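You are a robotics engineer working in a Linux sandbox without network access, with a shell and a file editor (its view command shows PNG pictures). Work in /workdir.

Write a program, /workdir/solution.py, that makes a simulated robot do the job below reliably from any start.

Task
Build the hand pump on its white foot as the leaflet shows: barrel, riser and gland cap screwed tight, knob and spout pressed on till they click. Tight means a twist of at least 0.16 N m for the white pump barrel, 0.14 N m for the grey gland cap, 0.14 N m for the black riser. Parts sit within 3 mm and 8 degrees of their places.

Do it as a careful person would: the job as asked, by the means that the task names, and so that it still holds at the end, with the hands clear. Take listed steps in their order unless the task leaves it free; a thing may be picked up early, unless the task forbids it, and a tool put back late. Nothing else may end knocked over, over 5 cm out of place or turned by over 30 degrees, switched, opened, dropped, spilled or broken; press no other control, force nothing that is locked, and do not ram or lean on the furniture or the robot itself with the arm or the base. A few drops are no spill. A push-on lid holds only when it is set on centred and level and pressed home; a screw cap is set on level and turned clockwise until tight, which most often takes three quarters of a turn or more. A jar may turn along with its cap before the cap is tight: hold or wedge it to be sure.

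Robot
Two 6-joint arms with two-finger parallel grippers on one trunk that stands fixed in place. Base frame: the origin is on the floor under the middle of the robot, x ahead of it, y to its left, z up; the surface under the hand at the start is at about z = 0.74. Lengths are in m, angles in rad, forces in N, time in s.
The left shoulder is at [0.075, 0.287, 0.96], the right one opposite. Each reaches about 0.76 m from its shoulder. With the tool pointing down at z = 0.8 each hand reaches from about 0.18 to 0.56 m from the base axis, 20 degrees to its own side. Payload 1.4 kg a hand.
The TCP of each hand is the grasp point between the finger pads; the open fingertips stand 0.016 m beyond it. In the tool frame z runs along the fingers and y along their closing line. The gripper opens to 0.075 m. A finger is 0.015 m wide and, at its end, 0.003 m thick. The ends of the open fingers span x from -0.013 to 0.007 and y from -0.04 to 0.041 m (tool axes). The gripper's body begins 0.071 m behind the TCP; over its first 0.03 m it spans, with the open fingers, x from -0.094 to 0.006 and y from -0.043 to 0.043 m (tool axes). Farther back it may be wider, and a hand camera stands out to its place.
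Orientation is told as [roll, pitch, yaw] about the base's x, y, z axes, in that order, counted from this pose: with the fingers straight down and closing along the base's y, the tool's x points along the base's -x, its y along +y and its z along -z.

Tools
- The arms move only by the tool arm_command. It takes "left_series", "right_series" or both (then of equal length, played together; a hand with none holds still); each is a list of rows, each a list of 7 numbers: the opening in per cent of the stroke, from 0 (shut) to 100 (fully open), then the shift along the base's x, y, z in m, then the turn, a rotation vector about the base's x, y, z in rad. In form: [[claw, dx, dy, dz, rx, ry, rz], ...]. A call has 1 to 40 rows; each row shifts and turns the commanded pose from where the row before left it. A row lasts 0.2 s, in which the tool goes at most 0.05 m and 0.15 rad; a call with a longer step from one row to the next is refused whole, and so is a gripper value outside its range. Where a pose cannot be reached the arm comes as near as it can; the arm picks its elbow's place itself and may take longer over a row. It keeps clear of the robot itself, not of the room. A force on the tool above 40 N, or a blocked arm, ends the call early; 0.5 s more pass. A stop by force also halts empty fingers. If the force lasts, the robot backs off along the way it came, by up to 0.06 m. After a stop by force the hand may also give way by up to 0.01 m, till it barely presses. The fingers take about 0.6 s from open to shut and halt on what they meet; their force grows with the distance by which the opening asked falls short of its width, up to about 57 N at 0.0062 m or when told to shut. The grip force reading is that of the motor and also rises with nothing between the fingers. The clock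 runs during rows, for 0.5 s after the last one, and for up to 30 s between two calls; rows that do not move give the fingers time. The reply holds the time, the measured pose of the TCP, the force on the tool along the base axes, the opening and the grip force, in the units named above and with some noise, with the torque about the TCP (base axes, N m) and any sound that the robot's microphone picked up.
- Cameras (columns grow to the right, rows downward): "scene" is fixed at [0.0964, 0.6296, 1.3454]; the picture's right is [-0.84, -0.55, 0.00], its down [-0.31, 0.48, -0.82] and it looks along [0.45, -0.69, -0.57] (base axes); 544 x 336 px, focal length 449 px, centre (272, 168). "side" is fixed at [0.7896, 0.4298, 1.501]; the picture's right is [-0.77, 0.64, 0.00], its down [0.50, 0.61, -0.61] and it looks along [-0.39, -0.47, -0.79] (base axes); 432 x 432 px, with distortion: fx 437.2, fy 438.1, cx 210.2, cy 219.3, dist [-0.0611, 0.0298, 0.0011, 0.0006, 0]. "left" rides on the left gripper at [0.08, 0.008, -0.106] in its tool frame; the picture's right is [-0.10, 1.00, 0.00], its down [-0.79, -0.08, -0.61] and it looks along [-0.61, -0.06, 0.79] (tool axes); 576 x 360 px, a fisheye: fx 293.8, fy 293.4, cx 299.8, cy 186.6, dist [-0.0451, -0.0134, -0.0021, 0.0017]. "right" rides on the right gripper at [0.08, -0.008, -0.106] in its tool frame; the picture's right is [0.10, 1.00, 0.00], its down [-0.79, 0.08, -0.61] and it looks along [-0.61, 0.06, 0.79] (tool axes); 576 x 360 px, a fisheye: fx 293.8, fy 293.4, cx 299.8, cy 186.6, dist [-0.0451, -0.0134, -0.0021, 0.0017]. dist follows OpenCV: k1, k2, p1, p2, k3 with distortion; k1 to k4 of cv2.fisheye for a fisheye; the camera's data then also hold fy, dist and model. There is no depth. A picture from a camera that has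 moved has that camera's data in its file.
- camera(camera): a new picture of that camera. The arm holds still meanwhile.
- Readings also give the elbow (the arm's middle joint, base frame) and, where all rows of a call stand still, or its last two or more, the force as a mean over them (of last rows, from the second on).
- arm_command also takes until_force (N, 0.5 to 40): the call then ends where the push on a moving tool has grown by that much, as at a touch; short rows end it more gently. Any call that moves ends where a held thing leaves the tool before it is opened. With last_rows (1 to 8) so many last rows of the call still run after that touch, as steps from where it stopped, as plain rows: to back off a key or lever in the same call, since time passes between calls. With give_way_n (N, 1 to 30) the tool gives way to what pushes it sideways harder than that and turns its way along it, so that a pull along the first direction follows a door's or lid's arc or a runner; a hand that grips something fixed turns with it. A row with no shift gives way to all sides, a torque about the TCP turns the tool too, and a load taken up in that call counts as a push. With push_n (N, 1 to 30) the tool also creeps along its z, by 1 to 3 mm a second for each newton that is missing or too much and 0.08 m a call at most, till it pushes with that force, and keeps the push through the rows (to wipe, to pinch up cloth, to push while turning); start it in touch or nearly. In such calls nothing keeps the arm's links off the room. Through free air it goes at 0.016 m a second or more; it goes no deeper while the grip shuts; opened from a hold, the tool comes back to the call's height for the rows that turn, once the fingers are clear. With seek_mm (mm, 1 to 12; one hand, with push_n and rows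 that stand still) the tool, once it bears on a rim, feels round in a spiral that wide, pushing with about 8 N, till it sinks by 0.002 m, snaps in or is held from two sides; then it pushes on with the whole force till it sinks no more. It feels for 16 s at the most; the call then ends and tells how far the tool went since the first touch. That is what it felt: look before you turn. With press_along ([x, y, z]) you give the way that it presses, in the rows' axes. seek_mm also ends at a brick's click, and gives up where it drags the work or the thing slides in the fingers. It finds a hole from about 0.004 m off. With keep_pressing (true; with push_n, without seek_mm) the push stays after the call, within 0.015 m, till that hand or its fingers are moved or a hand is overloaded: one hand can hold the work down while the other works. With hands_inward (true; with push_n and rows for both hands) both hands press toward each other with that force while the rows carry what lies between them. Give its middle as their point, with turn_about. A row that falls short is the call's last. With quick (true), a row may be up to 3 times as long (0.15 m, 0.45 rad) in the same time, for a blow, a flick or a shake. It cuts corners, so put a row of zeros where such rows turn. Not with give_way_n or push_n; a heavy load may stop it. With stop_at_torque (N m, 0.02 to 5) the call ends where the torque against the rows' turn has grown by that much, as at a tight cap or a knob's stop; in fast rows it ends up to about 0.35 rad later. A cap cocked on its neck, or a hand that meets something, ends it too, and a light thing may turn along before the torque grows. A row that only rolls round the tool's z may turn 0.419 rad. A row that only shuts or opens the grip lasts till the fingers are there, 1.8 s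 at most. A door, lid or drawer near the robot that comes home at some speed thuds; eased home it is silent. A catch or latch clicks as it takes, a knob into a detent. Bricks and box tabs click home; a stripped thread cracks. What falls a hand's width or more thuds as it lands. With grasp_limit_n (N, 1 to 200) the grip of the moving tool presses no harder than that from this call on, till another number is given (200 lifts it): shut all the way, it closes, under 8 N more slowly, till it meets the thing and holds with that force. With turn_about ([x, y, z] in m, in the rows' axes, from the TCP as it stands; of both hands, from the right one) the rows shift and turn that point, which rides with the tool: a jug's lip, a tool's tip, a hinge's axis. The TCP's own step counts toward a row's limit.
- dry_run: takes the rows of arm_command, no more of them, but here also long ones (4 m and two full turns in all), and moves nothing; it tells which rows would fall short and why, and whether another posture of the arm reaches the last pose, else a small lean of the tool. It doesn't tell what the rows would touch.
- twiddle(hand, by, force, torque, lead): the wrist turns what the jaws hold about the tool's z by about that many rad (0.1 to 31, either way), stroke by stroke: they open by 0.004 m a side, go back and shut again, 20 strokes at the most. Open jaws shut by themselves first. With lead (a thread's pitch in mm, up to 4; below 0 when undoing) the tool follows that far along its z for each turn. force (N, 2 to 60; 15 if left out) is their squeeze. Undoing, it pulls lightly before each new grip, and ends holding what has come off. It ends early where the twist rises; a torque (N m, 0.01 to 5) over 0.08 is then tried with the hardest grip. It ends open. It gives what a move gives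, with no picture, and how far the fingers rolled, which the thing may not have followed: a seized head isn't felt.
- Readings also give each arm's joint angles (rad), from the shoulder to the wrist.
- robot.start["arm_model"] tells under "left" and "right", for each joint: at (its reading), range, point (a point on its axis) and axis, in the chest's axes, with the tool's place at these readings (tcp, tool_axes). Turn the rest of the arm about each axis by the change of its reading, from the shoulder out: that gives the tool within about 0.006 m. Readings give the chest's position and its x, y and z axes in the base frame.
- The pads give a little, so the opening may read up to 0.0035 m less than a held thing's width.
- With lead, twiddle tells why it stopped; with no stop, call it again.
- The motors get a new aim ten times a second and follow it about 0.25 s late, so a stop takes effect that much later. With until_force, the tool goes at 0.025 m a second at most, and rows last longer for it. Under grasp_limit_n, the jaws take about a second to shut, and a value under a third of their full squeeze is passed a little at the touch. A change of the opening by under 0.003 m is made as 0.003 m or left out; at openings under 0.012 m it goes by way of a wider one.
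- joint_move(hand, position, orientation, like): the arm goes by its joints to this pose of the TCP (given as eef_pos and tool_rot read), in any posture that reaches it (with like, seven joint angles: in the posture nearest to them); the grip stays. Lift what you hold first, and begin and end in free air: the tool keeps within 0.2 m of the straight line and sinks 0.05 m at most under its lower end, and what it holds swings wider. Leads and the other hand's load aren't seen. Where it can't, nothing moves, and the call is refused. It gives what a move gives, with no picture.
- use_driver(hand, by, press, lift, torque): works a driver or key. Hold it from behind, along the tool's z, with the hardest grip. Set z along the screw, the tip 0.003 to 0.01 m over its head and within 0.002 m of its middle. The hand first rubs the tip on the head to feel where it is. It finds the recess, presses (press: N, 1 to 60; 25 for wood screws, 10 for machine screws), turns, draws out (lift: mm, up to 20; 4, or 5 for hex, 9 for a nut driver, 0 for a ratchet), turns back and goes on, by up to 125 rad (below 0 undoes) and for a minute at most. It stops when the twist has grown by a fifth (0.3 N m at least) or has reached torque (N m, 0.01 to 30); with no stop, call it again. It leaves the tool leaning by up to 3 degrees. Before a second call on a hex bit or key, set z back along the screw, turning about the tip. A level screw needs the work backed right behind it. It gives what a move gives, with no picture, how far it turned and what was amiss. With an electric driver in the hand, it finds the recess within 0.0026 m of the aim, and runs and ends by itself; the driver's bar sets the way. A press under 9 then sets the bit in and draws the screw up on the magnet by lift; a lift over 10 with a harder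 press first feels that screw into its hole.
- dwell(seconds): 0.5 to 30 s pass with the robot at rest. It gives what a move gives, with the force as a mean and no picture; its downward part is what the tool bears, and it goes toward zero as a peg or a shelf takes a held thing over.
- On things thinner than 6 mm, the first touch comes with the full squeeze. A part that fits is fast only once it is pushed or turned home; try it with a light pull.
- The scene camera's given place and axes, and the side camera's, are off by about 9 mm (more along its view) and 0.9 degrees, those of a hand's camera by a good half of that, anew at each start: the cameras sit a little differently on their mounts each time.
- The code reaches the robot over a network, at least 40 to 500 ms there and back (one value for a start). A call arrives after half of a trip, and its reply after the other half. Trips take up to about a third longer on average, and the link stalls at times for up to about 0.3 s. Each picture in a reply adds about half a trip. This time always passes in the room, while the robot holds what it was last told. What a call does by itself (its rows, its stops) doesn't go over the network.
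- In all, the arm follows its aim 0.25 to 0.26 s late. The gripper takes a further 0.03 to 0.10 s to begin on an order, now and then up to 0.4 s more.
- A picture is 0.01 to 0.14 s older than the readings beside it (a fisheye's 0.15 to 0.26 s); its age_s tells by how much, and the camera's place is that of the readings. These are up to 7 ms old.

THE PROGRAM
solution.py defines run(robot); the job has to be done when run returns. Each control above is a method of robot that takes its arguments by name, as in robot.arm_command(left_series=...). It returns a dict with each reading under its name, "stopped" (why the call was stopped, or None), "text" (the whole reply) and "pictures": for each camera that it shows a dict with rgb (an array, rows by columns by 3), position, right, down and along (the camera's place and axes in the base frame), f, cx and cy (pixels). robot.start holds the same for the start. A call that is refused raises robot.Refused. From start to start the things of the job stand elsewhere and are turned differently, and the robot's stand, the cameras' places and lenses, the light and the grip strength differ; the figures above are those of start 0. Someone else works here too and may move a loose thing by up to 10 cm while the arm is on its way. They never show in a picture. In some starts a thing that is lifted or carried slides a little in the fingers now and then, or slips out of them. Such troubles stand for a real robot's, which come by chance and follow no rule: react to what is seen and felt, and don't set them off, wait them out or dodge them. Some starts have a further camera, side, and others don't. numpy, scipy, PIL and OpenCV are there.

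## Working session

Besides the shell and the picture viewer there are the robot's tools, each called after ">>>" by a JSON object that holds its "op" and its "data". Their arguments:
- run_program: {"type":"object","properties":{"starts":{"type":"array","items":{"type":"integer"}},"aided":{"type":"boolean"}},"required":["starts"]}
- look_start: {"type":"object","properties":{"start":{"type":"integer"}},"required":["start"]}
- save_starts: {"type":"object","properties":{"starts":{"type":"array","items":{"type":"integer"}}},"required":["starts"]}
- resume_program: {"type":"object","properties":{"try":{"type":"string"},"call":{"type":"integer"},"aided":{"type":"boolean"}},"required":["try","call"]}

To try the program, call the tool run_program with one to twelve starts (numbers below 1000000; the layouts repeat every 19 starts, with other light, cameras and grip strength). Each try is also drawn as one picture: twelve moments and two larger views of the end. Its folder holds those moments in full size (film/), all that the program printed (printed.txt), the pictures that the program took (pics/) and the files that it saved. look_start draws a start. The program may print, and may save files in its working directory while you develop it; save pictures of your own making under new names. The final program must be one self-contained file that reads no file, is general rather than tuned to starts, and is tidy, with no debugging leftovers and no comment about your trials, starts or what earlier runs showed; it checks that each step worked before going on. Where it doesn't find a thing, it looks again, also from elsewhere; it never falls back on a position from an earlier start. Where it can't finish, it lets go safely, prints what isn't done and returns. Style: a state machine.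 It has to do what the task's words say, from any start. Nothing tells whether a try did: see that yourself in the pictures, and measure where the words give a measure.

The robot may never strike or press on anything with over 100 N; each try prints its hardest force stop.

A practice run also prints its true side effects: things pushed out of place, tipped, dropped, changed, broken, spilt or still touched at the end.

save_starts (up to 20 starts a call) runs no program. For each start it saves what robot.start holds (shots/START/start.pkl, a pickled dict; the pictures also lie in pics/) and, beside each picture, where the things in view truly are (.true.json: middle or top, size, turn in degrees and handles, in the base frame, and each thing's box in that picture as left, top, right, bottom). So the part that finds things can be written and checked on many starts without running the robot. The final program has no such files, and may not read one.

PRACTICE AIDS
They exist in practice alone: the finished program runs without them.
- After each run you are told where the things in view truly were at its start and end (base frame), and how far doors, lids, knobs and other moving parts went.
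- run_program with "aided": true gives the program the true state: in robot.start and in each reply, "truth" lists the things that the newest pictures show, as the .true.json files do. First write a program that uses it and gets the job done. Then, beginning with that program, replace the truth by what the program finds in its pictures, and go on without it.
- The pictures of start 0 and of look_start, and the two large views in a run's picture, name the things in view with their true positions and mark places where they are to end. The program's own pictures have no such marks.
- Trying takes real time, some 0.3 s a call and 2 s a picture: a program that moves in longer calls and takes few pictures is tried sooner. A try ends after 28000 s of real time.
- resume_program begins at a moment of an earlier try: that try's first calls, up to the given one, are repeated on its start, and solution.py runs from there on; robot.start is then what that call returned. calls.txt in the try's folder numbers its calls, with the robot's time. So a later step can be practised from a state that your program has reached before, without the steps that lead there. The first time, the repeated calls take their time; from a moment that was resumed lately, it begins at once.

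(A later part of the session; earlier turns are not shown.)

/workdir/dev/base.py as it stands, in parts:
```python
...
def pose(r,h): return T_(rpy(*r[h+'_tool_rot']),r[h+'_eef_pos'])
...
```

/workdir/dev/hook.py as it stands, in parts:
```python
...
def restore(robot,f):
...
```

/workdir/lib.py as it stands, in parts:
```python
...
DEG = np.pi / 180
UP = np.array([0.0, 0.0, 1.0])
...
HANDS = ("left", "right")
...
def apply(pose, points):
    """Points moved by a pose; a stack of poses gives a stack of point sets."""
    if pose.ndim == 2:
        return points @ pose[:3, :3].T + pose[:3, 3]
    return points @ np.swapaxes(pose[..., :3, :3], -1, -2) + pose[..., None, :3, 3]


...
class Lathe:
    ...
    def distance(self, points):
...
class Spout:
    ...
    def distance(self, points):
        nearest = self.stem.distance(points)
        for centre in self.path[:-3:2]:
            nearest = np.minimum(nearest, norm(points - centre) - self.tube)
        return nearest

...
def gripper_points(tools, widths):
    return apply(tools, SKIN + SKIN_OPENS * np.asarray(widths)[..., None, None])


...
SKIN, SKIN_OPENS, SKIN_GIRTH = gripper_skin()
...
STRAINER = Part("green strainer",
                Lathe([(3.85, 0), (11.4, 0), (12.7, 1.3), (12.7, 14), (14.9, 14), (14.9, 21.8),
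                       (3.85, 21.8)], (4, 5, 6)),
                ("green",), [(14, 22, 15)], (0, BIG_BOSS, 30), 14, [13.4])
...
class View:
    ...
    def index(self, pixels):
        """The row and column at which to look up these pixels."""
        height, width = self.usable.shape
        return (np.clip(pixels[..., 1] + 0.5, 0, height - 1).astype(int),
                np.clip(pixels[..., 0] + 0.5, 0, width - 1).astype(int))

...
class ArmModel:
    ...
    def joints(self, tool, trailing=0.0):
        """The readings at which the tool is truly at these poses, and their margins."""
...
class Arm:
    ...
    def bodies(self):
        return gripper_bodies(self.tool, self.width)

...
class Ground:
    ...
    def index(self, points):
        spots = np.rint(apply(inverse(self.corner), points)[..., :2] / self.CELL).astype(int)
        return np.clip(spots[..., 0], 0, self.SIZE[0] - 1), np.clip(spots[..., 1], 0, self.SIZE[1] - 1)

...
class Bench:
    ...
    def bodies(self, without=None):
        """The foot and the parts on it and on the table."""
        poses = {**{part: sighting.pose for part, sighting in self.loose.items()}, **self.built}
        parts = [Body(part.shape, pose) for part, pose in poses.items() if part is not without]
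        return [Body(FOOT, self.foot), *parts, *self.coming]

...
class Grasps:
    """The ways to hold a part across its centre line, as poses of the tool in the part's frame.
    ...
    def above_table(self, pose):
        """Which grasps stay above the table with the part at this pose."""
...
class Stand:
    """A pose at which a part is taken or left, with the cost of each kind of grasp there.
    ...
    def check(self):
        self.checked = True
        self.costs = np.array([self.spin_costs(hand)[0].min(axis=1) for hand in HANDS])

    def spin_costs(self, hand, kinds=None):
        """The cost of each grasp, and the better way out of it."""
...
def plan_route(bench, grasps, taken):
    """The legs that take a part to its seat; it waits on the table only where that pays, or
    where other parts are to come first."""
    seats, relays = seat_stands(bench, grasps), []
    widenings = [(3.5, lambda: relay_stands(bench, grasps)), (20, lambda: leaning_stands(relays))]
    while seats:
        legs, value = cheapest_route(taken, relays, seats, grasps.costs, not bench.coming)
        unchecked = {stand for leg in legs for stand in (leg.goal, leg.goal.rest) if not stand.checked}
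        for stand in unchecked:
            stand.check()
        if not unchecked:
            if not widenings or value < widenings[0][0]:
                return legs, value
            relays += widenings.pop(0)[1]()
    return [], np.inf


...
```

>>> {"op": "run_program", "data": {"starts": [176,177,178,179,180,182]}}

```text
start 176: the program ran to its end; ended at 2208 s after 858 calls; force stops 1, the hardest at 40 N; side effects: none; picture: runs/047_start176/film.png
truly, at the start (base frame, m): green strainer middle [0.536, -0.17, 0.751], turned 66.0 degrees; red inlet valve middle [0.394, -0.018, 0.751], turned 79.0 degrees; yellow outlet valve middle [0.469, 0.024, 0.748], turned 83.0 degrees; pump plunger middle [0.649, 0.034, 0.782], turned -49.0 degrees; white pump barrel middle [0.55, 0.175, 0.764], turned 131.0 degrees; black riser middle [0.44, -0.095, 0.757], turned 7.0 degrees; grey gland cap middle [0.446, 0.169, 0.749], turned 3.0 degrees; blue pump knob middle [0.675, 0.219, 0.753], turned 36.0 degrees; swivel spout middle [0.616, -0.317, 0.748], turned 53.0 degrees; black dust cap middle [0.455, -0.415, 0.75], turned -90.0 degrees; round charger middle [0.535, -0.42, 0.757], turned -90.0 degrees; red blade fuse middle [0.435, -0.497, 0.754], turned -90.0 degrees; battery voltmeter middle [0.61, -0.42, 0.754], turned -90.0 degrees; blue blade fuse middle [0.435, -0.545, 0.754], turned -90.0 degrees
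truly, at the end (base frame, m): green strainer middle [0.54, 0.02, 0.781], turned 82.0 degrees; red inlet valve middle [0.539, 0.019, 0.79], turned 93.0 degrees; yellow outlet valve middle [0.54, -0.065, 0.782], turned -135.0 degrees; pump plunger middle [0.54, 0.019, 0.853], turned -38.0 degrees; white pump barrel middle [0.54, 0.02, 0.813], turned 90.0 degrees; black riser middle [0.54, -0.065, 0.796], turned -120.0 degrees; grey gland cap middle [0.54, 0.02, 0.852], turned -15.0 degrees; blue pump knob middle [0.54, 0.019, 0.896], turned 4.0 degrees; swivel spout middle [0.519, -0.064, 0.854], turned -93.0 degrees; black dust cap middle [0.455, -0.415, 0.75], turned -90.0 degrees; red blade fuse middle [0.435, -0.497, 0.754], turned -90.0 degrees; round charger middle [0.535, -0.42, 0.757], turned -90.0 degrees; blue blade fuse middle [0.435, -0.545, 0.754], turned -90.0 degrees; orange blade fuse middle [0.435, -0.593, 0.754], turned -90.0 degrees; battery voltmeter middle [0.61, -0.42, 0.754], turned -90.0 degrees; switch panel fascia middle [0.57, -0.63, 0.782], turned -90.0 degrees

start 177: the program ran to its end; ended at 1884 s after 759 calls; force stops 0; side effects: none; picture: runs/047_start177/film.png
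truly, at the start (base frame, m): green strainer middle [0.385, 0.028, 0.751], turned -105.0 degrees; red inlet valve middle [0.552, -0.107, 0.751], turned -162.0 degrees; yellow outlet valve middle [0.445, -0.232, 0.751], turned -90.0 degrees; pump plunger middle [0.359, 0.13, 0.782], turned 154.0 degrees; white pump barrel middle [0.473, 0.287, 0.764], turned -138.0 degrees; black riser middle [0.609, 0.002, 0.757], turned -104.0 degrees; grey gland cap middle [0.593, 0.195, 0.749], turned -146.0 degrees; blue pump knob middle [0.377, 0.21, 0.753], turned -162.0 degrees; swivel spout middle [0.448, -0.07, 0.748], turned 151.0 degrees; black dust cap middle [0.405, -0.315, 0.75], turned -90.0 degrees; round charger middle [0.485, -0.32, 0.757], turned -90.0 degrees; red blade fuse middle [0.385, -0.397, 0.754], turned -90.0 degrees
truly, at the end (base frame, m): green strainer middle [0.49, 0.12, 0.781], turned -137.0 degrees; red inlet valve middle [0.49, 0.12, 0.79], turned -178.0 degrees; pump plunger middle [0.49, 0.12, 0.853], turned 169.0 degrees; white pump barrel middle [0.49, 0.12, 0.813], turned 74.0 degrees; black riser middle [0.49, 0.035, 0.796], turned -76.0 degrees; grey gland cap middle [0.49, 0.12, 0.852], turned 154.0 degrees; blue pump knob middle [0.49, 0.12, 0.896], turned -179.0 degrees; swivel spout middle [0.469, 0.035, 0.854], turned -90.0 degrees; red blade fuse middle [0.385, -0.397, 0.754], turned -90.0 degrees; blue blade fuse middle [0.385, -0.445, 0.754], turned -90.0 degrees; black dust cap middle [0.405, -0.315, 0.75], turned -90.0 degrees; orange blade fuse middle [0.385, -0.493, 0.754], turned -90.0 degrees; round charger middle [0.485, -0.32, 0.757], turned -90.0 degrees; switch panel fascia middle [0.52, -0.53, 0.782], turned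 -90.0 degrees; battery voltmeter middle [0.56, -0.32, 0.754], turned -90.0 degrees

start 178: the program ran to its end; ended at 1947 s after 781 calls; force stops 0; side effects: none; picture: runs/047_start178/film.png
truly, at the start (base frame, m): green strainer middle [0.336, 0.142, 0.751], turned -60.0 degrees; red inlet valve middle [0.492, -0.273, 0.751], turned 139.0 degrees; yellow outlet valve middle [0.496, -0.22, 0.751], turned 95.0 degrees; pump plunger middle [0.446, 0.142, 0.782], turned 13.0 degrees; white pump barrel middle [0.532, 0.225, 0.764], turned -169.0 degrees; black riser middle [0.591, 0.005, 0.757], turned -103.0 degrees; grey gland cap middle [0.605, -0.104, 0.749], turned -161.0 degrees; blue pump knob middle [0.594, 0.101, 0.753], turned 176.0 degrees; swivel spout middle [0.354, -0.232, 0.748], turned -77.0 degrees; red blade fuse middle [0.385, -0.497, 0.754], turned -90.0 degrees; blue blade fuse middle [0.385, -0.545, 0.754], turned -90.0 degrees; black dust cap middle [0.405, -0.415, 0.75], turned -90.0 degrees; orange blade fuse middle [0.385, -0.593, 0.754], turned -90.0 degrees; round charger middle [0.485, -0.42, 0.757], turned -90.0 degrees; switch panel fascia middle [0.52, -0.63, 0.782], turned -90.0 degrees; battery voltmeter middle [0.56, -0.42, 0.754], turned -90.0 degrees
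truly, at the end (base frame, m): green strainer middle [0.489, 0.02, 0.781], turned -60.0 degrees; pump plunger middle [0.49, 0.02, 0.853], turned 7.0 degrees; white pump barrel middle [0.49, 0.02, 0.813], turned 71.0 degrees; black riser middle [0.49, -0.065, 0.796], turned -73.0 degrees; grey gland cap middle [0.49, 0.02, 0.852], turned -152.0 degrees; blue pump knob middle [0.49, 0.02, 0.896], turned 161.0 degrees; swivel spout middle [0.469, -0.066, 0.854], turned -89.0 degrees; black dust cap middle [0.405, -0.415, 0.75], turned -90.0 degrees; red blade fuse middle [0.385, -0.497, 0.754], turned -90.0 degrees; round charger middle [0.485, -0.42, 0.757], turned -90.0 degrees; blue blade fuse middle [0.385, -0.545, 0.754], turned -90.0 degrees; battery voltmeter middle [0.56, -0.42, 0.754], turned -90.0 degrees; orange blade fuse middle [0.385, -0.593, 0.754], turned -90.0 degrees; switch panel fascia middle [0.52, -0.63, 0.782], turned -90.0 degrees

start 179: the program ran to its end; ended at 198 s after 68 calls; force stops 0; side effects: none; picture: runs/047_start179/film.png
truly, at the start (base frame, m): green strainer middle [0.675, -0.072, 0.751], turned -156.0 degrees; red inlet valve middle [0.404, -0.047, 0.751], turned -62.0 degrees; yellow outlet valve middle [0.47, -0.305, 0.751], turned 154.0 degrees; pump plunger middle [0.342, -0.099, 0.782], turned 72.0 degrees; white pump barrel middle [0.561, -0.219, 0.764], turned -54.0 degrees; black riser middle [0.399, -0.293, 0.757], turned -45.0 degrees; grey gland cap middle [0.566, 0.104, 0.749], turned 116.0 degrees; blue pump knob middle [0.588, -0.048, 0.753], turned -118.0 degrees; swivel spout middle [0.377, -0.387, 0.748], turned -29.0 degrees; round charger middle [0.187, -0.428, 0.757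], turned -135.0 degrees; battery voltmeter middle [0.24, -0.481, 0.754], turned -135.0 degrees; switch panel fascia middle [0.064, -0.601, 0.782], turned -135.0 degrees
truly, at the end (base frame, m): green strainer middle [0.675, -0.072, 0.751], turned -156.0 degrees; red inlet valve middle [0.404, -0.047, 0.751], turned -62.0 degrees; yellow outlet valve middle [0.47, -0.305, 0.751], turned 154.0 degrees; pump plunger middle [0.342, -0.099, 0.782], turned 72.0 degrees; white pump barrel middle [0.561, -0.219, 0.764], turned -54.0 degrees; black riser middle [0.399, -0.293, 0.757], turned -45.0 degrees; grey gland cap middle [0.566, 0.104, 0.749], turned 116.0 degrees; blue pump knob middle [0.588, -0.048, 0.753], turned -118.0 degrees; swivel spout middle [0.377, -0.387, 0.748], turned -29.0 degrees; leaflet middle [0.755, -0.296, 0.873], turned -128.0 degrees; cable cleat middle [0.68, 0.58, 1.209], turned -115.0 degrees

start 180: the program ran to its end; ended at 1802 s after 771 calls; force stops 0; side effects: none; picture: runs/047_start180/film.png
truly, at the start (base frame, m): green strainer middle [0.391, 0.133, 0.751], turned 96.0 degrees; red inlet valve middle [0.629, -0.108, 0.751], turned -143.0 degrees; yellow outlet valve middle [0.379, 0.191, 0.751], turned -105.0 degrees; pump plunger middle [0.505, 0.33, 0.782], turned -65.0 degrees; white pump barrel middle [0.569, 0.052, 0.764], turned 92.0 degrees; black riser middle [0.334, -0.162, 0.757], turned -120.0 degrees; grey gland cap middle [0.405, 0.277, 0.749], turned -166.0 degrees; blue pump knob middle [0.573, 0.379, 0.753], turned -156.0 degrees; swivel spout middle [0.523, -0.106, 0.748], turned -63.0 degrees; black dust cap middle [0.405, -0.315, 0.75], turned -90.0 degrees; round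 charger middle [0.485, -0.32, 0.757], turned -90.0 degrees; red blade fuse middle [0.385, -0.397, 0.754], turned -90.0 degrees; battery voltmeter middle [0.56, -0.32, 0.754], turned -90.0 degrees; blue blade fuse middle [0.385, -0.445, 0.754], turned -90.0 degrees
truly, at the end (base frame, m): green strainer middle [0.49, 0.12, 0.781], turned 67.0 degrees; red inlet valve middle [0.489, 0.12, 0.79], turned -112.0 degrees; yellow outlet valve middle [0.49, 0.036, 0.782], turned -131.0 degrees; pump plunger middle [0.49, 0.12, 0.853], turned -99.0 degrees; white pump barrel middle [0.49, 0.12, 0.813], turned 161.0 degrees; black riser middle [0.49, 0.035, 0.796], turned -86.0 degrees; grey gland cap middle [0.49, 0.12, 0.852], turned 165.0 degrees; blue pump knob middle [0.49, 0.12, 0.896], turned 160.0 degrees; swivel spout middle [0.469, 0.035, 0.854], turned -90.0 degrees; red blade fuse middle [0.385, -0.397, 0.754], turned -90.0 degrees; blue blade fuse middle [0.385, -0.445, 0.754], turned -90.0 degrees; black dust cap middle [0.405, -0.315, 0.75], turned -90.0 degrees; orange blade fuse middle [0.385, -0.493, 0.754], turned -90.0 degrees; round charger middle [0.485, -0.32, 0.757], turned -90.0 degrees; switch panel fascia middle [0.52, -0.53, 0.782], turned -90.0 degrees; battery voltmeter middle [0.56, -0.32, 0.754], turned -90.0 degrees

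start 182: the program ran to its end; ended at 2025 s after 794 calls; force stops 0; side effects: none; picture: runs/047_start182/film.png
truly, at the start (base frame, m): green strainer middle [0.385, 0.03, 0.751], turned -149.0 degrees; red inlet valve middle [0.528, -0.22, 0.751], turned 83.0 degrees; yellow outlet valve middle [0.342, -0.018, 0.751], turned -104.0 degrees; pump plunger middle [0.581, 0.318, 0.782], turned 8.0 degrees; white pump barrel middle [0.595, 0.187, 0.764], turned 117.0 degrees; black riser middle [0.392, -0.223, 0.757], turned -43.0 degrees; grey gland cap middle [0.588, -0.043, 0.749], turned -113.0 degrees; blue pump knob middle [0.411, 0.296, 0.753], turned -61.0 degrees; swivel spout middle [0.367, -0.105, 0.748], turned -46.0 degrees; black dust cap middle [0.405, -0.315, 0.75], turned -90.0 degrees; round charger middle [0.485, -0.32, 0.757], turned -90.0 degrees; red blade fuse middle [0.385, -0.397, 0.754], turned -90.0 degrees; blue blade fuse middle [0.385, -0.445, 0.754], turned -90.0 degrees; battery voltmeter middle [0.56, -0.32, 0.754], turned -90.0 degrees; orange blade fuse middle [0.385, -0.493, 0.754], turned -90.0 degrees
truly, at the end (base frame, m): green strainer middle [0.49, 0.121, 0.781], turned -179.0 degrees; red inlet valve middle [0.491, 0.121, 0.79], turned 113.0 degrees; yellow outlet valve middle [0.49, 0.035, 0.782], turned -91.0 degrees; pump plunger middle [0.49, 0.12, 0.853], turned -3.0 degrees; white pump barrel middle [0.49, 0.12, 0.813], turned -87.0 degrees; black riser middle [0.49, 0.035, 0.796], turned -133.0 degrees; grey gland cap middle [0.49, 0.12, 0.852], turned -128.0 degrees; blue pump knob middle [0.49, 0.12, 0.896], turned -76.0 degrees; swivel spout middle [0.469, 0.036, 0.854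], turned -92.0 degrees; red blade fuse middle [0.385, -0.397, 0.754], turned -90.0 degrees; blue blade fuse middle [0.385, -0.445, 0.754], turned -90.0 degrees; black dust cap middle [0.405, -0.315, 0.75], turned -90.0 degrees; orange blade fuse middle [0.385, -0.493, 0.754], turned -90.0 degrees; round charger middle [0.485, -0.32, 0.757], turned -90.0 degrees; switch panel fascia middle [0.52, -0.53, 0.782], turned -90.0 degrees; battery voltmeter middle [0.56, -0.32, 0.754], turned -90.0 degrees
```

```bash
cd /workdir && python dev/sm.py 047 | cut -c1-900; cut -c1-200 runs/047_start179/log.txt | head -40; cat /tmp/mc_rest.txt; cat dev/show.py; cat dev/util.py
```

```text
047_start176 .79 .82 .78 .80 .74 .66 .71 .58 #0 p1 #1 p1 #2 p1 #3a hunt:spout 0.58 #3b #3c #3d #3e #3f p1 s12 #4 dn <342 the force on the tool> p1 s12 #5 p1 #6 p2 s12 #7 p1 b *snap #8 [714 the fingers met something] [728 the fingers didn't get round] dn p15 *snap END todo 0
047_start177 .74 .84 .74 .80 .80 .72 .65 .74 .51 #0 p1 #1 p1 #2 p1 #3a hunt:spout 0.60 #3b #3c #3d #3e #3f p1 s12 #4 p1 s12 #5 p1 #6 p4 s12 #7 p1 b *snap #8 p2 swivel s1 [738 it isn't home] *snap END todo 0
047_start178 .74 .84 .77 .83 .83 .68 .65 .64 .55 #0 p1 #1 [90 it moved away] [95 it is no longer there] hunt:valve 0.73 dn p1 #2 p1 #3a #3b #3c #3d #3e #3f p1 s12 #4 p1 s12 #5 p1 #6 p2 s12 #7 p1 b b *snap #8 p1 *snap END todo 0
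047_start179 .77 .84 .77 .85 .73 .68 .69 .58 #0 [60 no grasp takes it to its pla] hunt:strainer 0.77 Traceback (most recent call last): 
   !  File "/workdir/dev/hook.py", line 86, in drive 
   !    try: state=state() 
   !               ~~~~~^^ 
   !  File "/workdir/lib.py", line 2255, in approach 
   !    view = self.draw_near(self.start.grasp(leg.hand, leg.kind)) 
   !  File "/workdir/lib.py", line 2522, in draw_near 
   !    bench, outside = self.bench, reach.outside() 
   !                                 ^^^^^^^^^^^^^ 
   !AttributeError: 'NoneType' object has no attribute 'outside' END todo 9
047_start180 .75 .81 .79 .70 .77 .69 .69 .68 .61 #0 p1 #1 p1 #2 p1 #3a #3b #3c #3d #3e #3f [130 no grasp takes it to its pla] hunt:barrel 0.79 dn p1 s12 #4 p1 s12 #5 p1 #6 p4 s12 #7 p1 *snap #8 p1 *snap END todo 0
047_start182 .77 .84 .80 .82 .81 .67 .66 .57 .64 #0 p1 #1 p1 #2 p1 #3a #3b #3c #3d #3e #3f <134 the held thing left t> [135 it slipped out] hunt:barrel 0.75 p1 s12 #4 dn p4 s12 #5 p1 #6 p2 s12 #7 p1 *snap #8 p1 [734 it doesn't go all the way in] p1 swivel s1 [775 it isn't home] *snap END todo 0
[0] SURVEY None 
[58] foot [ 0.46 -0.14] strainer 0.77 valve 0.84 valve 0.77 knob 0.85 barrel 0.73 plunger 0.68 cap 0.69 riser 0.58
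[58] CK 0
[58] APPROACH strainer  |r t40 z17 ->seat
[60] TROUBLE no grasp takes it to its place
[60] RECOVER strainer 
[66]   hunt green strainer 0.77 [662.98 -61.95 750.78]
[66] APPROACH strainer  |r t40 z17 ->seat
[68] APPROACH strainer  |r t40 z17 ->seat
[68] Traceback (most recent call last):
  File "/workdir/dev/hook.py", line 86, in drive
    try: state=state()
               ~~~~~^^
  File "/workdir/lib.py", line 2255, in approach
    view = self.draw_near(self.start.grasp(leg.hand, leg.kind))
  File "/workdir/lib.py", line 2522, in draw_near
    bench, outside = self.bench, reach.outside()
                                 ^^^^^^^^^^^^^
AttributeError: 'NoneType' object has no attribute 'outside'

[68] END todo 9
[68] cpu 38.2 rss 579
black riser none 0 of 25 legs [ 0 11 14] 390s
white barrel none 0 of 25 legs [ 0 17  8] 98s
blue knob none 0 of 25 legs [ 0 15 10] 160s
grey gland cap none 0 of 25 legs [ 0 19  6] 136s
yellow outlet valve none 0 of 25 legs [ 0  6 10  9] 402s
# show.py run call[,call..] [R] [scale]: pictures with the model's outlines
from util import *
foot,REC,built=pickle.load(open(glob.glob('/workdir/runs/%s_*/log.pkl'%sys.argv[1] if '_' not in sys.argv[1] else '/workdir/runs/%s/log.pkl'%sys.argv[1])[0],'rb'))
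by={p.name:p for p in PARTS};ims=[];s=float(sys.argv[4]) if len(sys.argv)>4 else 1.3
for n in map(int,sys.argv[2].split(',')):
    d=min(REC,key=lambda d:abs(d['n']-n));v=unpack(d);B=[Body(FOOT,foot)]+[Body(by[k].shape,x) for k,x in d.get('things',built).items() if not d['hold'] or k!=d['hold'][0]]
    at=None
    if d['hold']:
        p=by[d['hold'][0]];B.insert(0,Body(p.shape,v.pose@inverse(d['mount'])@d['hold'][1]));at=apply(B[0].pose,p.shape.middle*.5)
    print(d['n'],d['hand'],d['q'].round(2),d['ok'])
    R=int(sys.argv[3]) if len(sys.argv)>3 else 0
    L=[apply(b.pose,v.outline(b,[c for c in B if c is not b])[0]) for b in B]
    ims.append(draw(v,[],s,at if R else None,R,pts=L))
sheet(ims,2 if len(ims)>1 else 1)
import sys;sys.path.insert(0,'/workdir')
from lib import *
import pickle,time,glob,os
np.set_printoptions(precision=4,suppress=True,linewidth=170)
def pack(v,a=None,**k):
    d=dict(rgb=v.rgb,usable=v.usable,pose=v.pose,focal=v.focal,centre=v.centre,lens=v.lens,**k)
    if a: d.update(hand=a.hand,q=a.q,tr=a.trailing,mount=a.model.mount,width=a.width,tool=a.tool)
    return d
def unpack(d):
    v=View(dict(rgb=d['rgb'],f=d['focal'][0],fy=d['focal'][1],cx=d['centre'][0],cy=d['centre'][1],model='fisheye',dist=d['lens'],right=[1,0,0],down=[0,1,0],along=[0,0,1],position=[0,0,0]))
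    v.pose=d['pose'];v.usable=d['usable'];v.d=d;return v
def draw(v,bodies,s=2,at=None,R=70,blockers=(),pts=()):
    im=cv2.resize((255*(v.rgb[...,::-1]/255.)**.75).astype(np.uint8),None,fx=s,fy=s,interpolation=cv2.INTER_CUBIC)
    L=[apply(b.pose,v.outline(b,blockers)[0]) for b in bodies]+list(pts)
    for P,c in zip(L,[(0,0,255),(0,255,255),(255,0,255),(0,255,0),(255,255,0)]*9):
        for u in (v.project(P)+.5)*s-.5: cv2.circle(im,(int(u[0]*16),int(u[1]*16)),13,c,-1,cv2.LINE_AA,4)
    if at is not None:
        u=np.rint(v.project(np.array(at))*s).astype(int);r=int(R*s);u=np.clip(u,0,[im.shape[1],im.shape[0]]);im=cv2.copyMakeBorder(im,r,r,r,r,0)[u[1]:u[1]+2*r,u[0]:u[0]+2*r]
    return im[::-1,::-1].copy()
def sheet(ims,cols,f='/workdir/v/a.png'):
    H=max(i.shape[0] for i in ims);W=max(i.shape[1] for i in ims)
    ims=[cv2.copyMakeBorder(i,0,H-i.shape[0],0,W-i.shape[1],0) for i in ims]
    while len(ims)%cols: ims.append(ims[0]*0)
    cv2.imwrite(f,np.vstack([np.hstack(ims[i:i+cols]) for i in range(0,len(ims),cols)]))
class FakeArm:
    def __init__(s,h): s.hand=h;s.model=ArmModel(h)
    def load(s,d):
        s.q=d['q'];s.trailing=d['tr'];s.model.mount=d['mount'];v=unpack(d);v.pose=s.model.tool(s.q,s.trailing)@s.model.mount;return v
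def plot(series,w=430,h=280,title=''):
    im=np.full((h,w,3),255,np.uint8);S=[np.asarray(s,float) for s in series];S=[s if s.ndim==2 else np.c_[np.arange(len(s)),s] for s in S]
    al=np.vstack(S);lo,hi=al.min(0),al.max(0)+1e-9;f=lambda p:np.rint(np.c_[35+(p[:,0]-lo[0])/(hi[0]-lo[0])*(w-40),h-15-(p[:,1]-lo[1])/(hi[1]-lo[1])*(h-25)]).astype(np.int32)
    for ax in (0,1):
        st=10**np.floor(np.log10((hi-lo)[ax]/2));st*=2 if (hi-lo)[ax]/st>10 else 1
        for t in np.arange(np.ceil(lo[ax]/st)*st,hi[ax],st):
            p=np.array([lo,hi]);p[:,ax]=t;u=f(p);cv2.line(im,tuple(u[0]),tuple(u[1]),(220,220,220));cv2.putText(im,'%g'%round(t,6),(0,u[0,1]+4) if ax else (u[0,0]-8,h-2),0,.35,(0,0,0))
    for s,c in zip(S,[(200,0,0),(0,0,220),(0,150,0),(150,0,150),(0,140,200),(0,0,0)]*3):
        u=f(s);cv2.polylines(im,[u],False,c,1,cv2.LINE_AA)
        for p in u:cv2.circle(im,tuple(p),1,c,-1)
    cv2.putText(im,title,(40,12),0,.4,(0,0,0));return im
```

View /workdir/runs/047_start179/film.png

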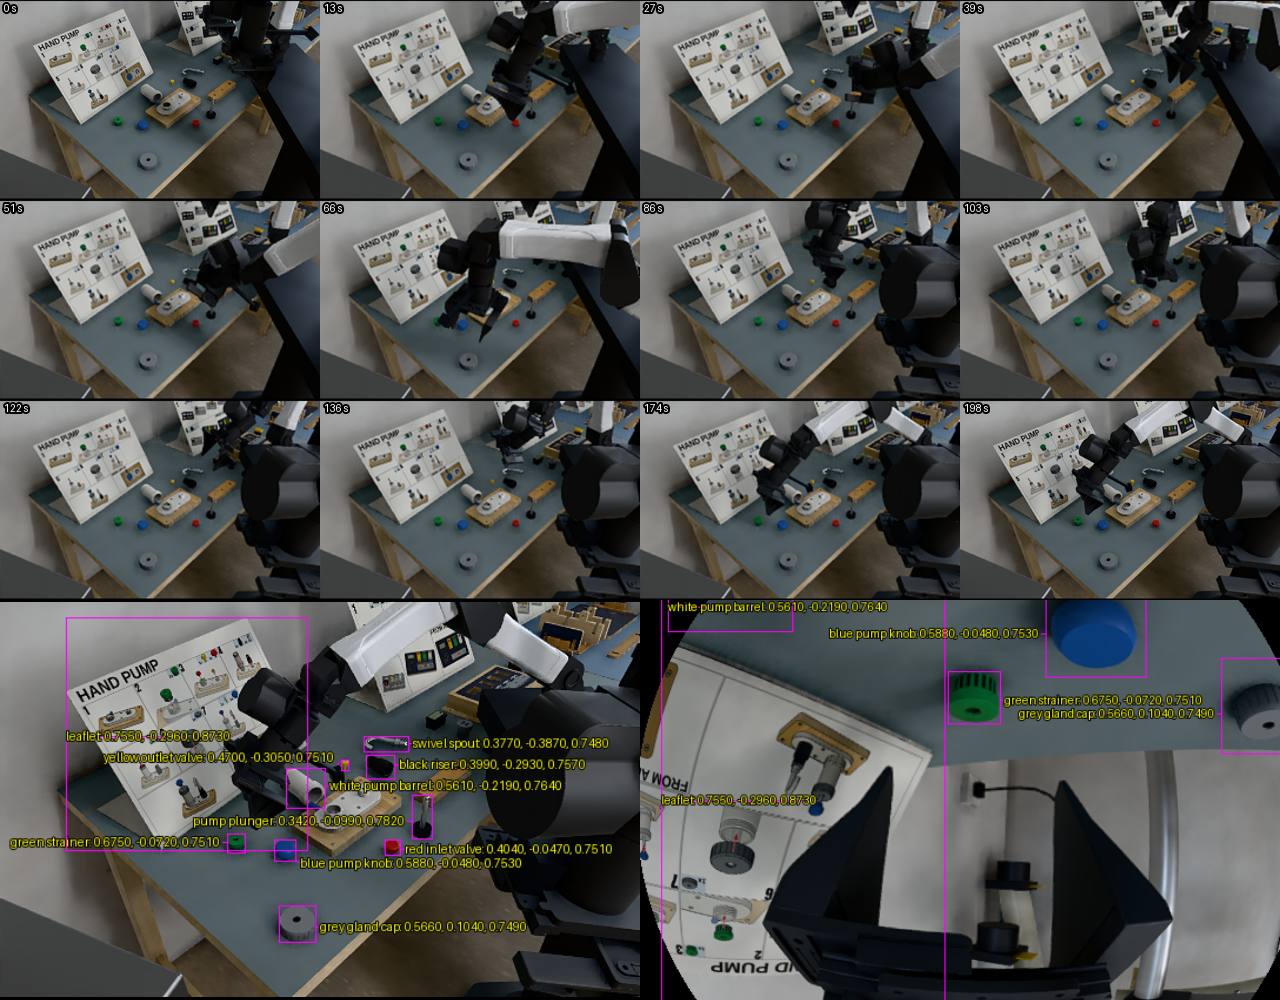

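```bash
cd /workdir/dev && cat > q1.py <<'E'
from hook import *
class R: start=None
j=restore(R,'/workdir/runs/047_start179/0.ck');b=j.bench;part=STRAINER
G=Grasps(part);pose=b.loose[part].pose;print(pose[:3,3])
s=Stand(b,G,pose);print('unchecked',[(np.isfinite(c).sum(),(c+G.costs).min()) for c in s.costs])
s.check();print('checked',[(np.isfinite(c).sum(),(c+G.costs).min()) for c in s.costs])
for hand in HANDS:
    arm=b.arms[hand];al=G.above_table(pose);tools=pose@G.tools[al];q,m=arm.model.joints(tools)
    ok=m>0.06;print(hand,al.sum(),ok.sum())
    if not ok.any(): continue
    tools,q,m=tools[ok],q[ok],m[ok];kinds=np.nonzero(al)[0][ok]
    room,above=b.room(arm,tools,q,G.openings[kinds],b.bodies(without=part))
    pts=gripper_points(tools,G.openings[kinds]);gr=(b.ground.distance(pts)-.002-SKIN_GIRTH).min(-1)
    tilt=np.arccos(-tools[:,2,2])/DEG
    q2,m2=zip(*[arm.model.joints(t) for t in tools]);print('margin diff',np.abs(np.array(m2)-m).max())
    c=s.spin_costs(hand)[0][al][ok]
    for i in np.argsort(-room)[:25]: print('k',kinds[i],'tilt %.0f m %.3f room %.1f ground %.1f above %.1f cost %.1f'%(tilt[i],m[i],room[i]*1e3,gr[i]*1e3,above[i]*1e3,c[i]),q[i].round(2))
g=b.ground
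im=cv2.applyColorMap(np.clip(g.heights/0.24*255,0,255).astype(np.uint8),cv2.COLORMAP_JET)
for p,x in b.loose.items():
    i,k=g.index(apply(x.pose,p.skin));im[i,k]=255
im[b.bodies()[0].distance(g.cells+UP*.005)<0]=(0,0,0)
cv2.imwrite('/workdir/v/a.png',cv2.resize(im[::-1,::-1],None,fx=3,fy=3,interpolation=0))
E
python q1.py
```

```text
[ 0.663  -0.0616  0.7399]
unchecked [(np.int64(0), np.float64(inf)), (np.int64(16), np.float64(0.5515194348309123))]
checked [(np.int64(0), np.float64(inf)), (np.int64(1), np.float64(9.49776941612062))]
left 2794 0
right 2794 72
margin diff 0.0005216139138101705
k 352 tilt 40 m 0.061 room 0.9 ground 43.8 above 13.0 cost 7.6 [0.37 1.37 0.57 0.51 1.67 0.16]
k 354 tilt 40 m 0.078 room -1.5 ground 46.0 above 10.7 cost inf [ 0.34  1.36  0.61  0.49  1.48 -0.07]
k 354 tilt 40 m 0.084 room -1.6 ground 43.8 above 10.7 cost inf [0.38 1.36 0.62 0.48 1.67 0.16]
k 359 tilt 50 m 0.099 room -1.7 ground 67.0 above 14.4 cost inf [0.47 1.37 0.64 0.42 2.13 0.6 ]
k 136 tilt 40 m 0.062 room -1.8 ground 43.8 above 10.0 cost inf [0.37 1.38 0.58 0.5  1.67 0.16]
k 139 tilt 50 m 0.238 room -3.6 ground 50.0 above 1.4 cost inf [ 0.29  1.31  0.84  0.18  1.22 -0.26]
k 358 tilt 50 m 0.117 room -3.7 ground 70.0 above 12.4 cost inf [0.47 1.36 0.68 0.4  2.13 0.6 ]
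k 358 tilt 50 m 0.332 room -3.8 ground 50.7 above 12.4 cost inf [ 0.28  1.24  0.94  0.16  1.22 -0.26]
k 360 tilt 50 m 0.346 room -4.0 ground 51.2 above 9.8 cost inf [ 0.28  1.24  0.96  0.14  1.22 -0.27]
k 360 tilt 50 m 0.092 room -4.0 ground 44.0 above 9.8 cost inf [ 0.24  1.38  0.63  0.43  1.01 -0.51]
k 358 tilt 50 m 0.080 room -4.0 ground 43.2 above 12.4 cost inf [ 0.24  1.39  0.61  0.45  1.01 -0.51]
k 138 tilt 40 m 0.079 room -4.0 ground 46.0 above 7.7 cost inf [ 0.34  1.36  0.61  0.48  1.48 -0.07]
k 138 tilt 40 m 0.085 room -4.3 ground 43.8 above 7.7 cost inf [0.38 1.36 0.62 0.47 1.67 0.16]
k 142 tilt 50 m 0.331 room -4.6 ground 50.7 above 9.4 cost inf [ 0.28  1.24  0.94  0.15  1.22 -0.26]
k 142 tilt 50 m 0.080 room -4.6 ground 43.2 above 9.4 cost inf [ 0.24  1.39  0.61  0.44  1.01 -0.51]
k 143 tilt 50 m 0.099 room -4.7 ground 67.0 above 11.4 cost inf [0.47 1.37 0.65 0.41 2.13 0.6 ]
k 355 tilt 50 m 0.239 room -5.0 ground 50.0 above 4.4 cost inf [ 0.29  1.3   0.84  0.19  1.22 -0.26]
k 357 tilt 50 m 0.102 room -5.3 ground 70.0 above 10.8 cost inf [0.47 1.37 0.65 0.41 2.13 0.6 ]
k 357 tilt 50 m 0.066 room -6.0 ground 42.4 above 10.8 cost inf [ 0.25  1.4   0.58  0.46  1.01 -0.51]
k 357 tilt 50 m 0.313 room -6.0 ground 50.7 above 10.8 cost inf [ 0.28  1.25  0.92  0.16  1.22 -0.26]
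k 359 tilt 50 m 0.062 room -6.2 ground 42.4 above 14.4 cost inf [ 0.25  1.4   0.58  0.47  1.01 -0.51]
k 359 tilt 50 m 0.310 room -6.2 ground 50.7 above 14.4 cost inf [ 0.28  1.24  0.92  0.17  1.22 -0.26]
k 360 tilt 50 m 0.130 room -6.3 ground 73.0 above 9.8 cost inf [0.47 1.35 0.69 0.38 2.13 0.6 ]
k 143 tilt 50 m 0.062 room -6.4 ground 42.4 above 11.4 cost inf [ 0.25  1.41  0.58  0.46  1.01 -0.51]
k 144 tilt 50 m 0.092 room -6.4 ground 44.0 above 6.8 cost inf [ 0.24  1.39  0.63  0.43  1.01 -0.51]
```

View /workdir/v/a.png

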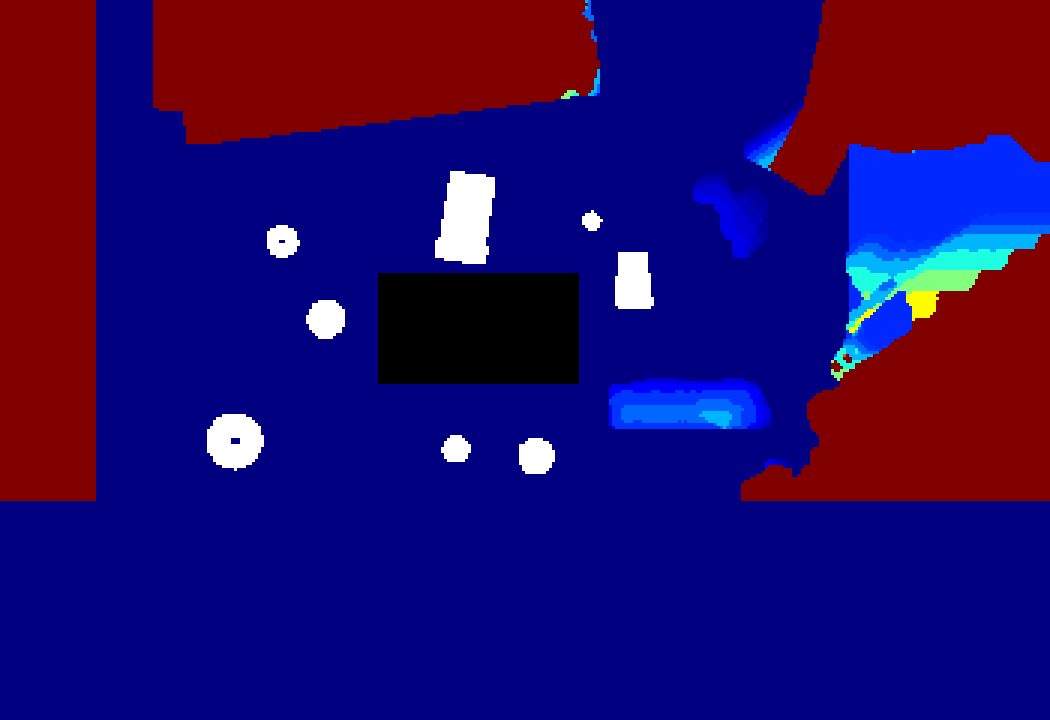

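```bash
cd /workdir && sed -n '/CK 8/,$p' runs/047_start176/log.txt | cut -c1-130 | head -110; grep -n -B8 -A6 "force on the tool" runs/047_start176/log.txt | cut -c1-160
```

```text
[705] CK 8
[705] APPROACH spout  |r t100 z40 ->93(0.53,-0.33) |r t70 z43 ->seat
[712]   settle [ 1.1 -1.1 -1.3] 
[713]   straight [ 3.8 -2.2 -2.3]
[714]   straight [-3.  -3.5 -9. ]
[714] TROUBLE the fingers met something
[714] RECOVER spout 
[717]   straight [ 3.7 -3.8 -2.9]
[717] APPROACH spout  |r t100 z40 ->93(0.53,-0.33) |r t70 z43 ->seat
[723]   settle [ 0.8 -0.8  0.3] 
[724]   straight [ 4.9 -2.7 -1. ]
[725]   straight [-1.5 -4.  -4.5]
[727]   straight [ 6.1 -0.3  2.6]
[728]   straight [4.7 0.1 2.5]
[728] TROUBLE the fingers didn't get round it
[728] RECOVER spout 
[731]   straight [ 4.1 -3.4 -1.4]
[731] APPROACH spout  |r t100 z40 ->93(0.53,-0.33) |r t70 z43 ->seat
[737]   settle [ 0.1 -1.4  0.2] 
[740]   straight [ 0.6 -2.   2.4]
[741]   straight [ 0.6 -1.8  2.5]
[742]   grip 38 10.8 37.2
[743]   straight [ 1.6  0.5 -5.3]
[744]   hold 0.61 [-0.3 -0.   0.1 -0.4 -0.7  1.5] foot [False]
[744] SET_DOWN spout  |r t99 z39 ->93(0.53,-0.33) |r t70 z43 ->seat
[746]   hold 0.643 [-0.   0.1  0.3 -0.4  0.6  0. ] foot [False]
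[747]   straight [ 2.6 -1.2  2.8]
[752]   straight [ 3.1  1.9 -0.3]
[752] APPROACH spout  |r t70 z43 ->seat
[757]   settle [ 0.1 -0.1 -1.5] 
[761]   grip 38 10.9 35.2
[762]   straight [-0.8 -2.3 -1.7]
[763]   hold 0.473 [-1.9 -0.4  1.1 -2.9 -3.9 -0.5] foot [False]
[763] SET_IN spout  |r t66 z41 ->seat
[768]   hold 0.499 [ 0.3  0.1  0.3 -0.2  2.2  0.5] foot [True, True]
[768]   lowest 2
[768]   opening [ 0.34 -1.83]
[771]   settle [-0.5  0.8 -0.1] [ 0.3 -1.1 86.9] [0.1 0. ]
[773]   push 4 [ 0.1 -2.2 80.6] [0.  0.3] [-2.5  0.8  5.9]
[773]   in [ 0.1 -2.2 80.6] [0.  0.3]
[776]   settle [0.7 0.2 0.7] [ 1.5 -1.7 87.8] [-0.2  0.1]
[778]   push 4 [ 2.  -1.8 80.6] [-0.2  0.1] [ 2.4 -0.7  6.8]
[778]   in [ 2.  -1.8 80.6] [-0.2  0.1]
[780]   settle [ 0.3  0.3 -1.2] [ 1.1  0.4 85.9] [ 0.  -0.2]
[782]   push 4 [ 1.  -0.7 81. ] [0.3 0.3] [-2.7 -0.6  5.5]
[782]   in [ 1.  -0.7 81. ] [0.3 0.3]
[784]   settle [0.1 0.2 1.9] [ 0.8 -3.7 88.9] [-0.1 -0.2]
[786]   push 4 [ 1.5 -4.  80.4] [-0.3  0.2] [-2.6 -1.4  6.7]
[786]   in [ 1.5 -4.  80.4] [-0.3  0.2]
[788]   settle [-0.2 -0.6 -1.1] [ 0.7  1.5 85.9] [0.2 0.2]
[790]   push 4 [ 3.6  2.1 80.8] [-0.9  0.3] [3.4 0.6 2.7]
[790]   in [ 3.6  2.1 80.8] [-0.9  0.3]
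[794]   settle [ 0.3 -1.3 -1.9] [ 1.1 -7.2 85.2] [0.2 0.2]
[796]   push 4 [ 2.1 -6.1 81.4] [-0.5 -0. ] [-1.9 -0.1  5.4]
[796]   in [ 2.1 -6.1 81.4] [-0.5 -0. ]
[798]   settle [-0.2  0.3  1.6] [-0.9 -0.6 88.6] [0.2 0. ]
[800]   push 4 [ 0.2 -0.  80.8] [-0.5 -0. ] [-0.2 -1.2  6. ]
[800]   in [ 0.2 -0.  80.8] [-0.5 -0. ]
[802]   settle [ 0.5  0.1 -1.5] [ 2.7 -2.8 85.6] [0.1 0.1]
[804]   push 4 [ 4.3 -3.3 81. ] [-0.4  0.3] [3.5 0.6 3.1]
[804]   in [ 4.3 -3.3 81. ] [-0.4  0.3]
[806]   settle [ 0.2  0.6 -1.3] [ 2.5 -0.3 85.7] [-0.1  0. ]
[808]   push 4 [ 4.8 -2.9 80.4] [-0.6  0.1] [-1.1  0.6  5.4]
[808]   in [ 4.8 -2.9 80.4] [-0.6  0.1]
[812]   settle [ 0.   0.6 -3. ] [-0.7 -2.3 84. ] [0.5 0.2]
[814]   push 4 [-0.1 -2.2 81. ] [0.  0.4] [3.8 0.2 1.6]
[814]   in [-0.1 -2.2 81. ] [0.  0.4]
[817]   settle [ 0.8  0.6 -0.6] [ 0.3  1.7 86.5] [-0.2  0. ]
[819]   push 4 [ 1.5  1.8 80.4] [-0.6  0.1] [-2.3 -0.6  4.8]
[819]   in [ 1.5  1.8 80.4] [-0.6  0.1]
[821]   settle [ 0.4  0.4 -0.3] [ 2.4 -4.6 86.8] [ 0.  -0.1]
[823]   push 4 [ 3.6 -4.7 81. ] [-0.6  0.4] [-2.  -0.2  4.7]
[823]   in [ 3.6 -4.7 81. ] [-0.6  0.4]
[827]   settle [ 1.5 -1.7  0.9] [ 3.7 -0.6 87.9] [-0.1  0.1]
[829]   push 4 [ 3.5 -0.6 80.7] [-0.1  0.2] [ 0.  -2.3  6.6]
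[829]   in [ 3.5 -0.6 80.7] [-0.1  0.2]
[831]   settle [ 0.6  0.4 -0.8] [ 0.  -4.5 86.2] [0.1 0. ]
[833]   push 4 [ 1.2 -5.2 80.7] [-0.4  0.4] [3.5 0.5 2.5]
[833]   in [ 1.2 -5.2 80.7] [-0.4  0.4]
[836]   settle [-0.9  0.2 -1.4] [ 0.   4.2 85.7] [-0.3  0.1]
[837]   in [ 1.1  5.5 78.6] [-0.3 -0.1]
[839]   push 4 [ 0.5  4.9 66.4] [0.2 0.3] [-0.1 -0.6  5.4]
[842]   straight [-1.9  0.7 -5. ]
[842] VERIFY spout 
[843]   built 0.61 144 [ 1.2  0.2 67.1] [-1.4 -0.6] yaw 179
[845]   built 0.64 229 [ 1.1 -0.5 67.6] [-1.3  0.6] yaw 177
[845] PRESS spout 
[849]   stroke right tilt 20 arc -1 w 11 op 34 z 153
[850]   grip 200 11 54.9
[851]   SOUND heard: snap
[851]   push 10  [ 1.4  1.3 13.2]
[854]   straight [ 1.3 -4.1 -2.1]
[854] VERIFY spout 
[855]   built 0.70 97 [-0.1 -0.2 68.4] [-0.2  0.5] yaw 178
[857]   built 0.67 211 [ 0.  -0.7 64.3] [0.4 1. ] yaw 178
[857] FINISH spout 
[858] END todo 0
[858] cpu 236 rss 684
99-[327]   settle [-0.5  2.1 -2. ] 
100-[331]   grip 38 25.4 32.7
101-[332]   straight [-2.6  4.  -3.1]
102-[333]   hold 0.844 [ 0.7  0.8  0.1 -1.3 -4.3  0.7] foot [False]
103-[333] SET_IN riser  |r t65 z43 ->seat
104-[336]   hold 0.85 [-0.2 -0.   0.2  0.  -0.9  0.1] foot [True]
105-[336]   lowest 8
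106-[340]   settle [0.8 0.1 1.3] [ 0.7  0.3 49.8] [-0.3  0. ]
107:[342]   STOP stopped in row 4 (right hand): the force on the tool passed its limit at 40 N (the readings are from after the stop); the commanded pose is now
108-[343]   push 4 [-1.1  0.7 38.5] [-0.1 -0.3] [ 4.   1.9 -2.5]
109-[343]   in [-1.1  0.7 38.5] [-0.1 -0.3]
110-[345]   push 4 [-1.6  0.7 37.1] [ 0.1 -0.2] [-0.9 -3.   3.9]
111-[348] VERIFY riser 
112-[349]   built 0.83 93 [-0.3 -0.  38.5] [0.2 0.1] yaw 12
113-[351]   built 0.76 219 [-0.2 -0.4 39.3] [0.3 0.1] yaw 13
```

```bash
cd /workdir && sed -n '/CK 8/,$p' runs/047_start182/log.txt | cut -c1-130 | head -70; sed -n '/CK 8/,$p' runs/047_start177/log.txt | cut -c1-130 | head -50
```

```text
[711] CK 8
[711] APPROACH spout  |r t80 z44 ->seat
[717]   settle [-0.3 -1.2  0.2] 
[721]   grip 38 10.9 30.2
[722]   straight [-0.4 -3.4 -1.5]
[723]   hold 0.607 [-0.7  0.5  0.1  3.5  0.3  0.1] foot [True]
[723] SET_IN spout  |r t80 z42 ->seat
[729]   hold 0.519 [ 0.3 -0.1 -1.  -2.4 -0.5 -1.1] foot [False, True]
[729]   lowest 2
[729]   opening [-1.13  0.37]
[730]   settle [ 0.5 -0.2 -0.7] [-0.7  0.2 86.6] [ 0. -0.]
[732]   push 4 [-1.   1.1 78.6] [-0.3 -0.6] [3.4 1.5 1.3]
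[732]   in [-1.   1.1 78.6] [-0.3 -0.6]
[734]   push 4 [-0.7  0.5 71.1] [-0.8 -0.8] [ 1.1 -0.7  1.8]
[734] TROUBLE it doesn't go all the way in
[734] RECOVER spout 
[737]   hold 0.615 [-0.1 -0.  -0.1 -0.7 -3.   0. ] foot [False]
[737] SET_IN spout  |r t77 z42 ->seat
[742]   hold 0.578 [ 0.2  0.  -0.1  0.9  1.5 -0.1] foot [False, True]
[742]   lowest 2
[742]   opening [-0.57 -0.83]
[744]   settle [0.1 0.1 0.4] [-0.5 -0.7 87.7] [ 0.  -0.1]
[746]   push 4 [ 1.1 -1.1 78.8] [-0.  -0.3] [3.7 2.8 1.5]
[746]   in [ 1.1 -1.1 78.8] [-0.  -0.3]
[748]   push 4 [ 0.6 -0.4 66. ] [ 0.2 -0.5] [-0.3  1.1  4. ]
[751]   straight [ 2.1 -1.8 -1.7]
[751] VERIFY spout 
[752]   built 0.59 151 [ 1.5  0.8 67.2] [-1.8 -1.6] yaw -76
[755]   built 0.67 258 [ 0.2  0.5 67.8] [-0.  -1.3] yaw -85
[755] SWIVEL spout 
[760]   settle [0.5 0.  0.7] 
[761]   stroke right tilt 41 arc -95 w 11 op 34 z 153
[762]   grip 38 11.3 33.4
[769]    tw 11 10 4 2 9 7 6
[772] VERIFY spout 
[773]   built 0.64 124 [ 0.2 -0.7 68. ] [-0.2  0.2] yaw 179
[775]   built 0.64 272 [ 0.7 -0.6 68. ] [-1.2  0.1] yaw 179
[775] NOTE it isn't home
[775] PRESS spout 
[781]   settle [ 0.5 -0.1  0.3] 
[782]   stroke left tilt 20 arc -1 w 11 op 34 z 153
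[783]   grip 200 11.1 51.2
[784]   push 10  [ 0.2 -1.5 12.8]
[785]   push 15  [ 1.2 -1.1 10.4]
[786]   push 20  [ 0.5 -2.5 13.2]
[787]   SOUND heard: snap
[787]   push 25  [ 1.  -2.4 18. ]
[790]   straight [ 2.   2.4 -1. ]
[790] VERIFY spout 
[791]   built 0.69 85 [-0.4  0.2 63.5] [0.6 0.2] yaw 178
[793]   built 0.71 206 [ 0.2  0.3 65.1] [-0.1  0. ] yaw 178
[793] FINISH spout 
[794] END todo 0
[794] cpu 169 rss 588
[688] CK 8
[688] APPROACH spout  |r t90 z55 ->seat
[693]   settle [-0.2  0.4 -0.9] 
[696]   straight [-3.8 -2.5 -1. ]
[698]   grip 38 11 32.9
[699]   straight [-1.9 -0.5 -3.8]
[700]   hold 0.57 [-0.6  0.5 -1.1  1.4  0.2 -1.2] foot [True]
[700] SET_IN spout  |r t90 z54 ->seat
[706]   hold 0.51 [-0.4  0.2  0.6 -0.5 -1.1 -0.1] foot [False, True]
[706]   lowest 2
[706]   opening [-1.23  0.24]
[707]   settle [-0.3 -0.2 -1.7] [-1.6  0.  85.6] [0.3 0.3]
[709]   push 4 [-1.8  1.  81.2] [0.4 0.2] [2.8 2.3 1.5]
[709]   in [-1.8  1.  81.2] [0.4 0.2]
[710]   settle [0.1 0.  2.3] [-1.1  0.2 89.6] [ 0.  -0.2]
[711]   in [-0.1  0.4 79. ] [-0.6 -0.8]
[713]   push 4 [-0.1  0.9 68.1] [-0.5 -0.2] [-1.7 -2.   4.6]
[716]   straight [-1.5  0.5 -3.5]
[716] VERIFY spout 
[717]   built 0.71 128 [ 0.5  1.4 68.6] [-1.8 -1.5] yaw -106
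[720]   built 0.63 234 [ 0.5  1.2 66.3] [-0.8 -1.6] yaw -108
[720] SWIVEL spout 
[725]   settle [ 1.  -0.   0.9] 
[726]   stroke right tilt 32 arc -72 w 11 op 34 z 152
[727]   grip 38 11.2 35
[732]    tw 8 3 8 8 8
[735]   straight [-0.5  0.2 -2.9]
[735] VERIFY spout 
[736]   built 0.55 106 [ 0.6 -0.3 68.5] [-1.7 -0.5] yaw 178
[738]   built 0.62 232 [ 0.7 -0.  66.9] [-1.6 -0.6] yaw 180
[738] NOTE it isn't home
[738] PRESS spout 
[745]   settle [ 3.  -0.4 -1.2] 
[746]   straight [ 5.2 -0.2 -3. ]
[747]   straight [ 4.7  0.3 -3.6]
[747]   stroke left tilt 20 arc -1 w 11 op 34 z 153
[748]   grip 200 11 55.7
[749]   push 10  [ 0.4 -0.3  4.2]
[750]   push 15  [1.5 0.2 9.3]
[751]   push 20  [-1.2  1.3 11.8]
[752]   SOUND heard: snap
[752]   push 25  [-3.3  2.4 16.1]
[755]   straight [ 6.3 -0.6 -3.1]
[755] VERIFY spout 
[756]   built 0.63 96 [ 0.6  0.  68.3] [-0.9  0.1] yaw 179
[758]   built 0.67 231 [ 0.4  0.6 67.6] [-0.4 -0.2] yaw 179
[758] FINISH spout 
[759] END todo 0
[759] cpu 148 rss 593
```

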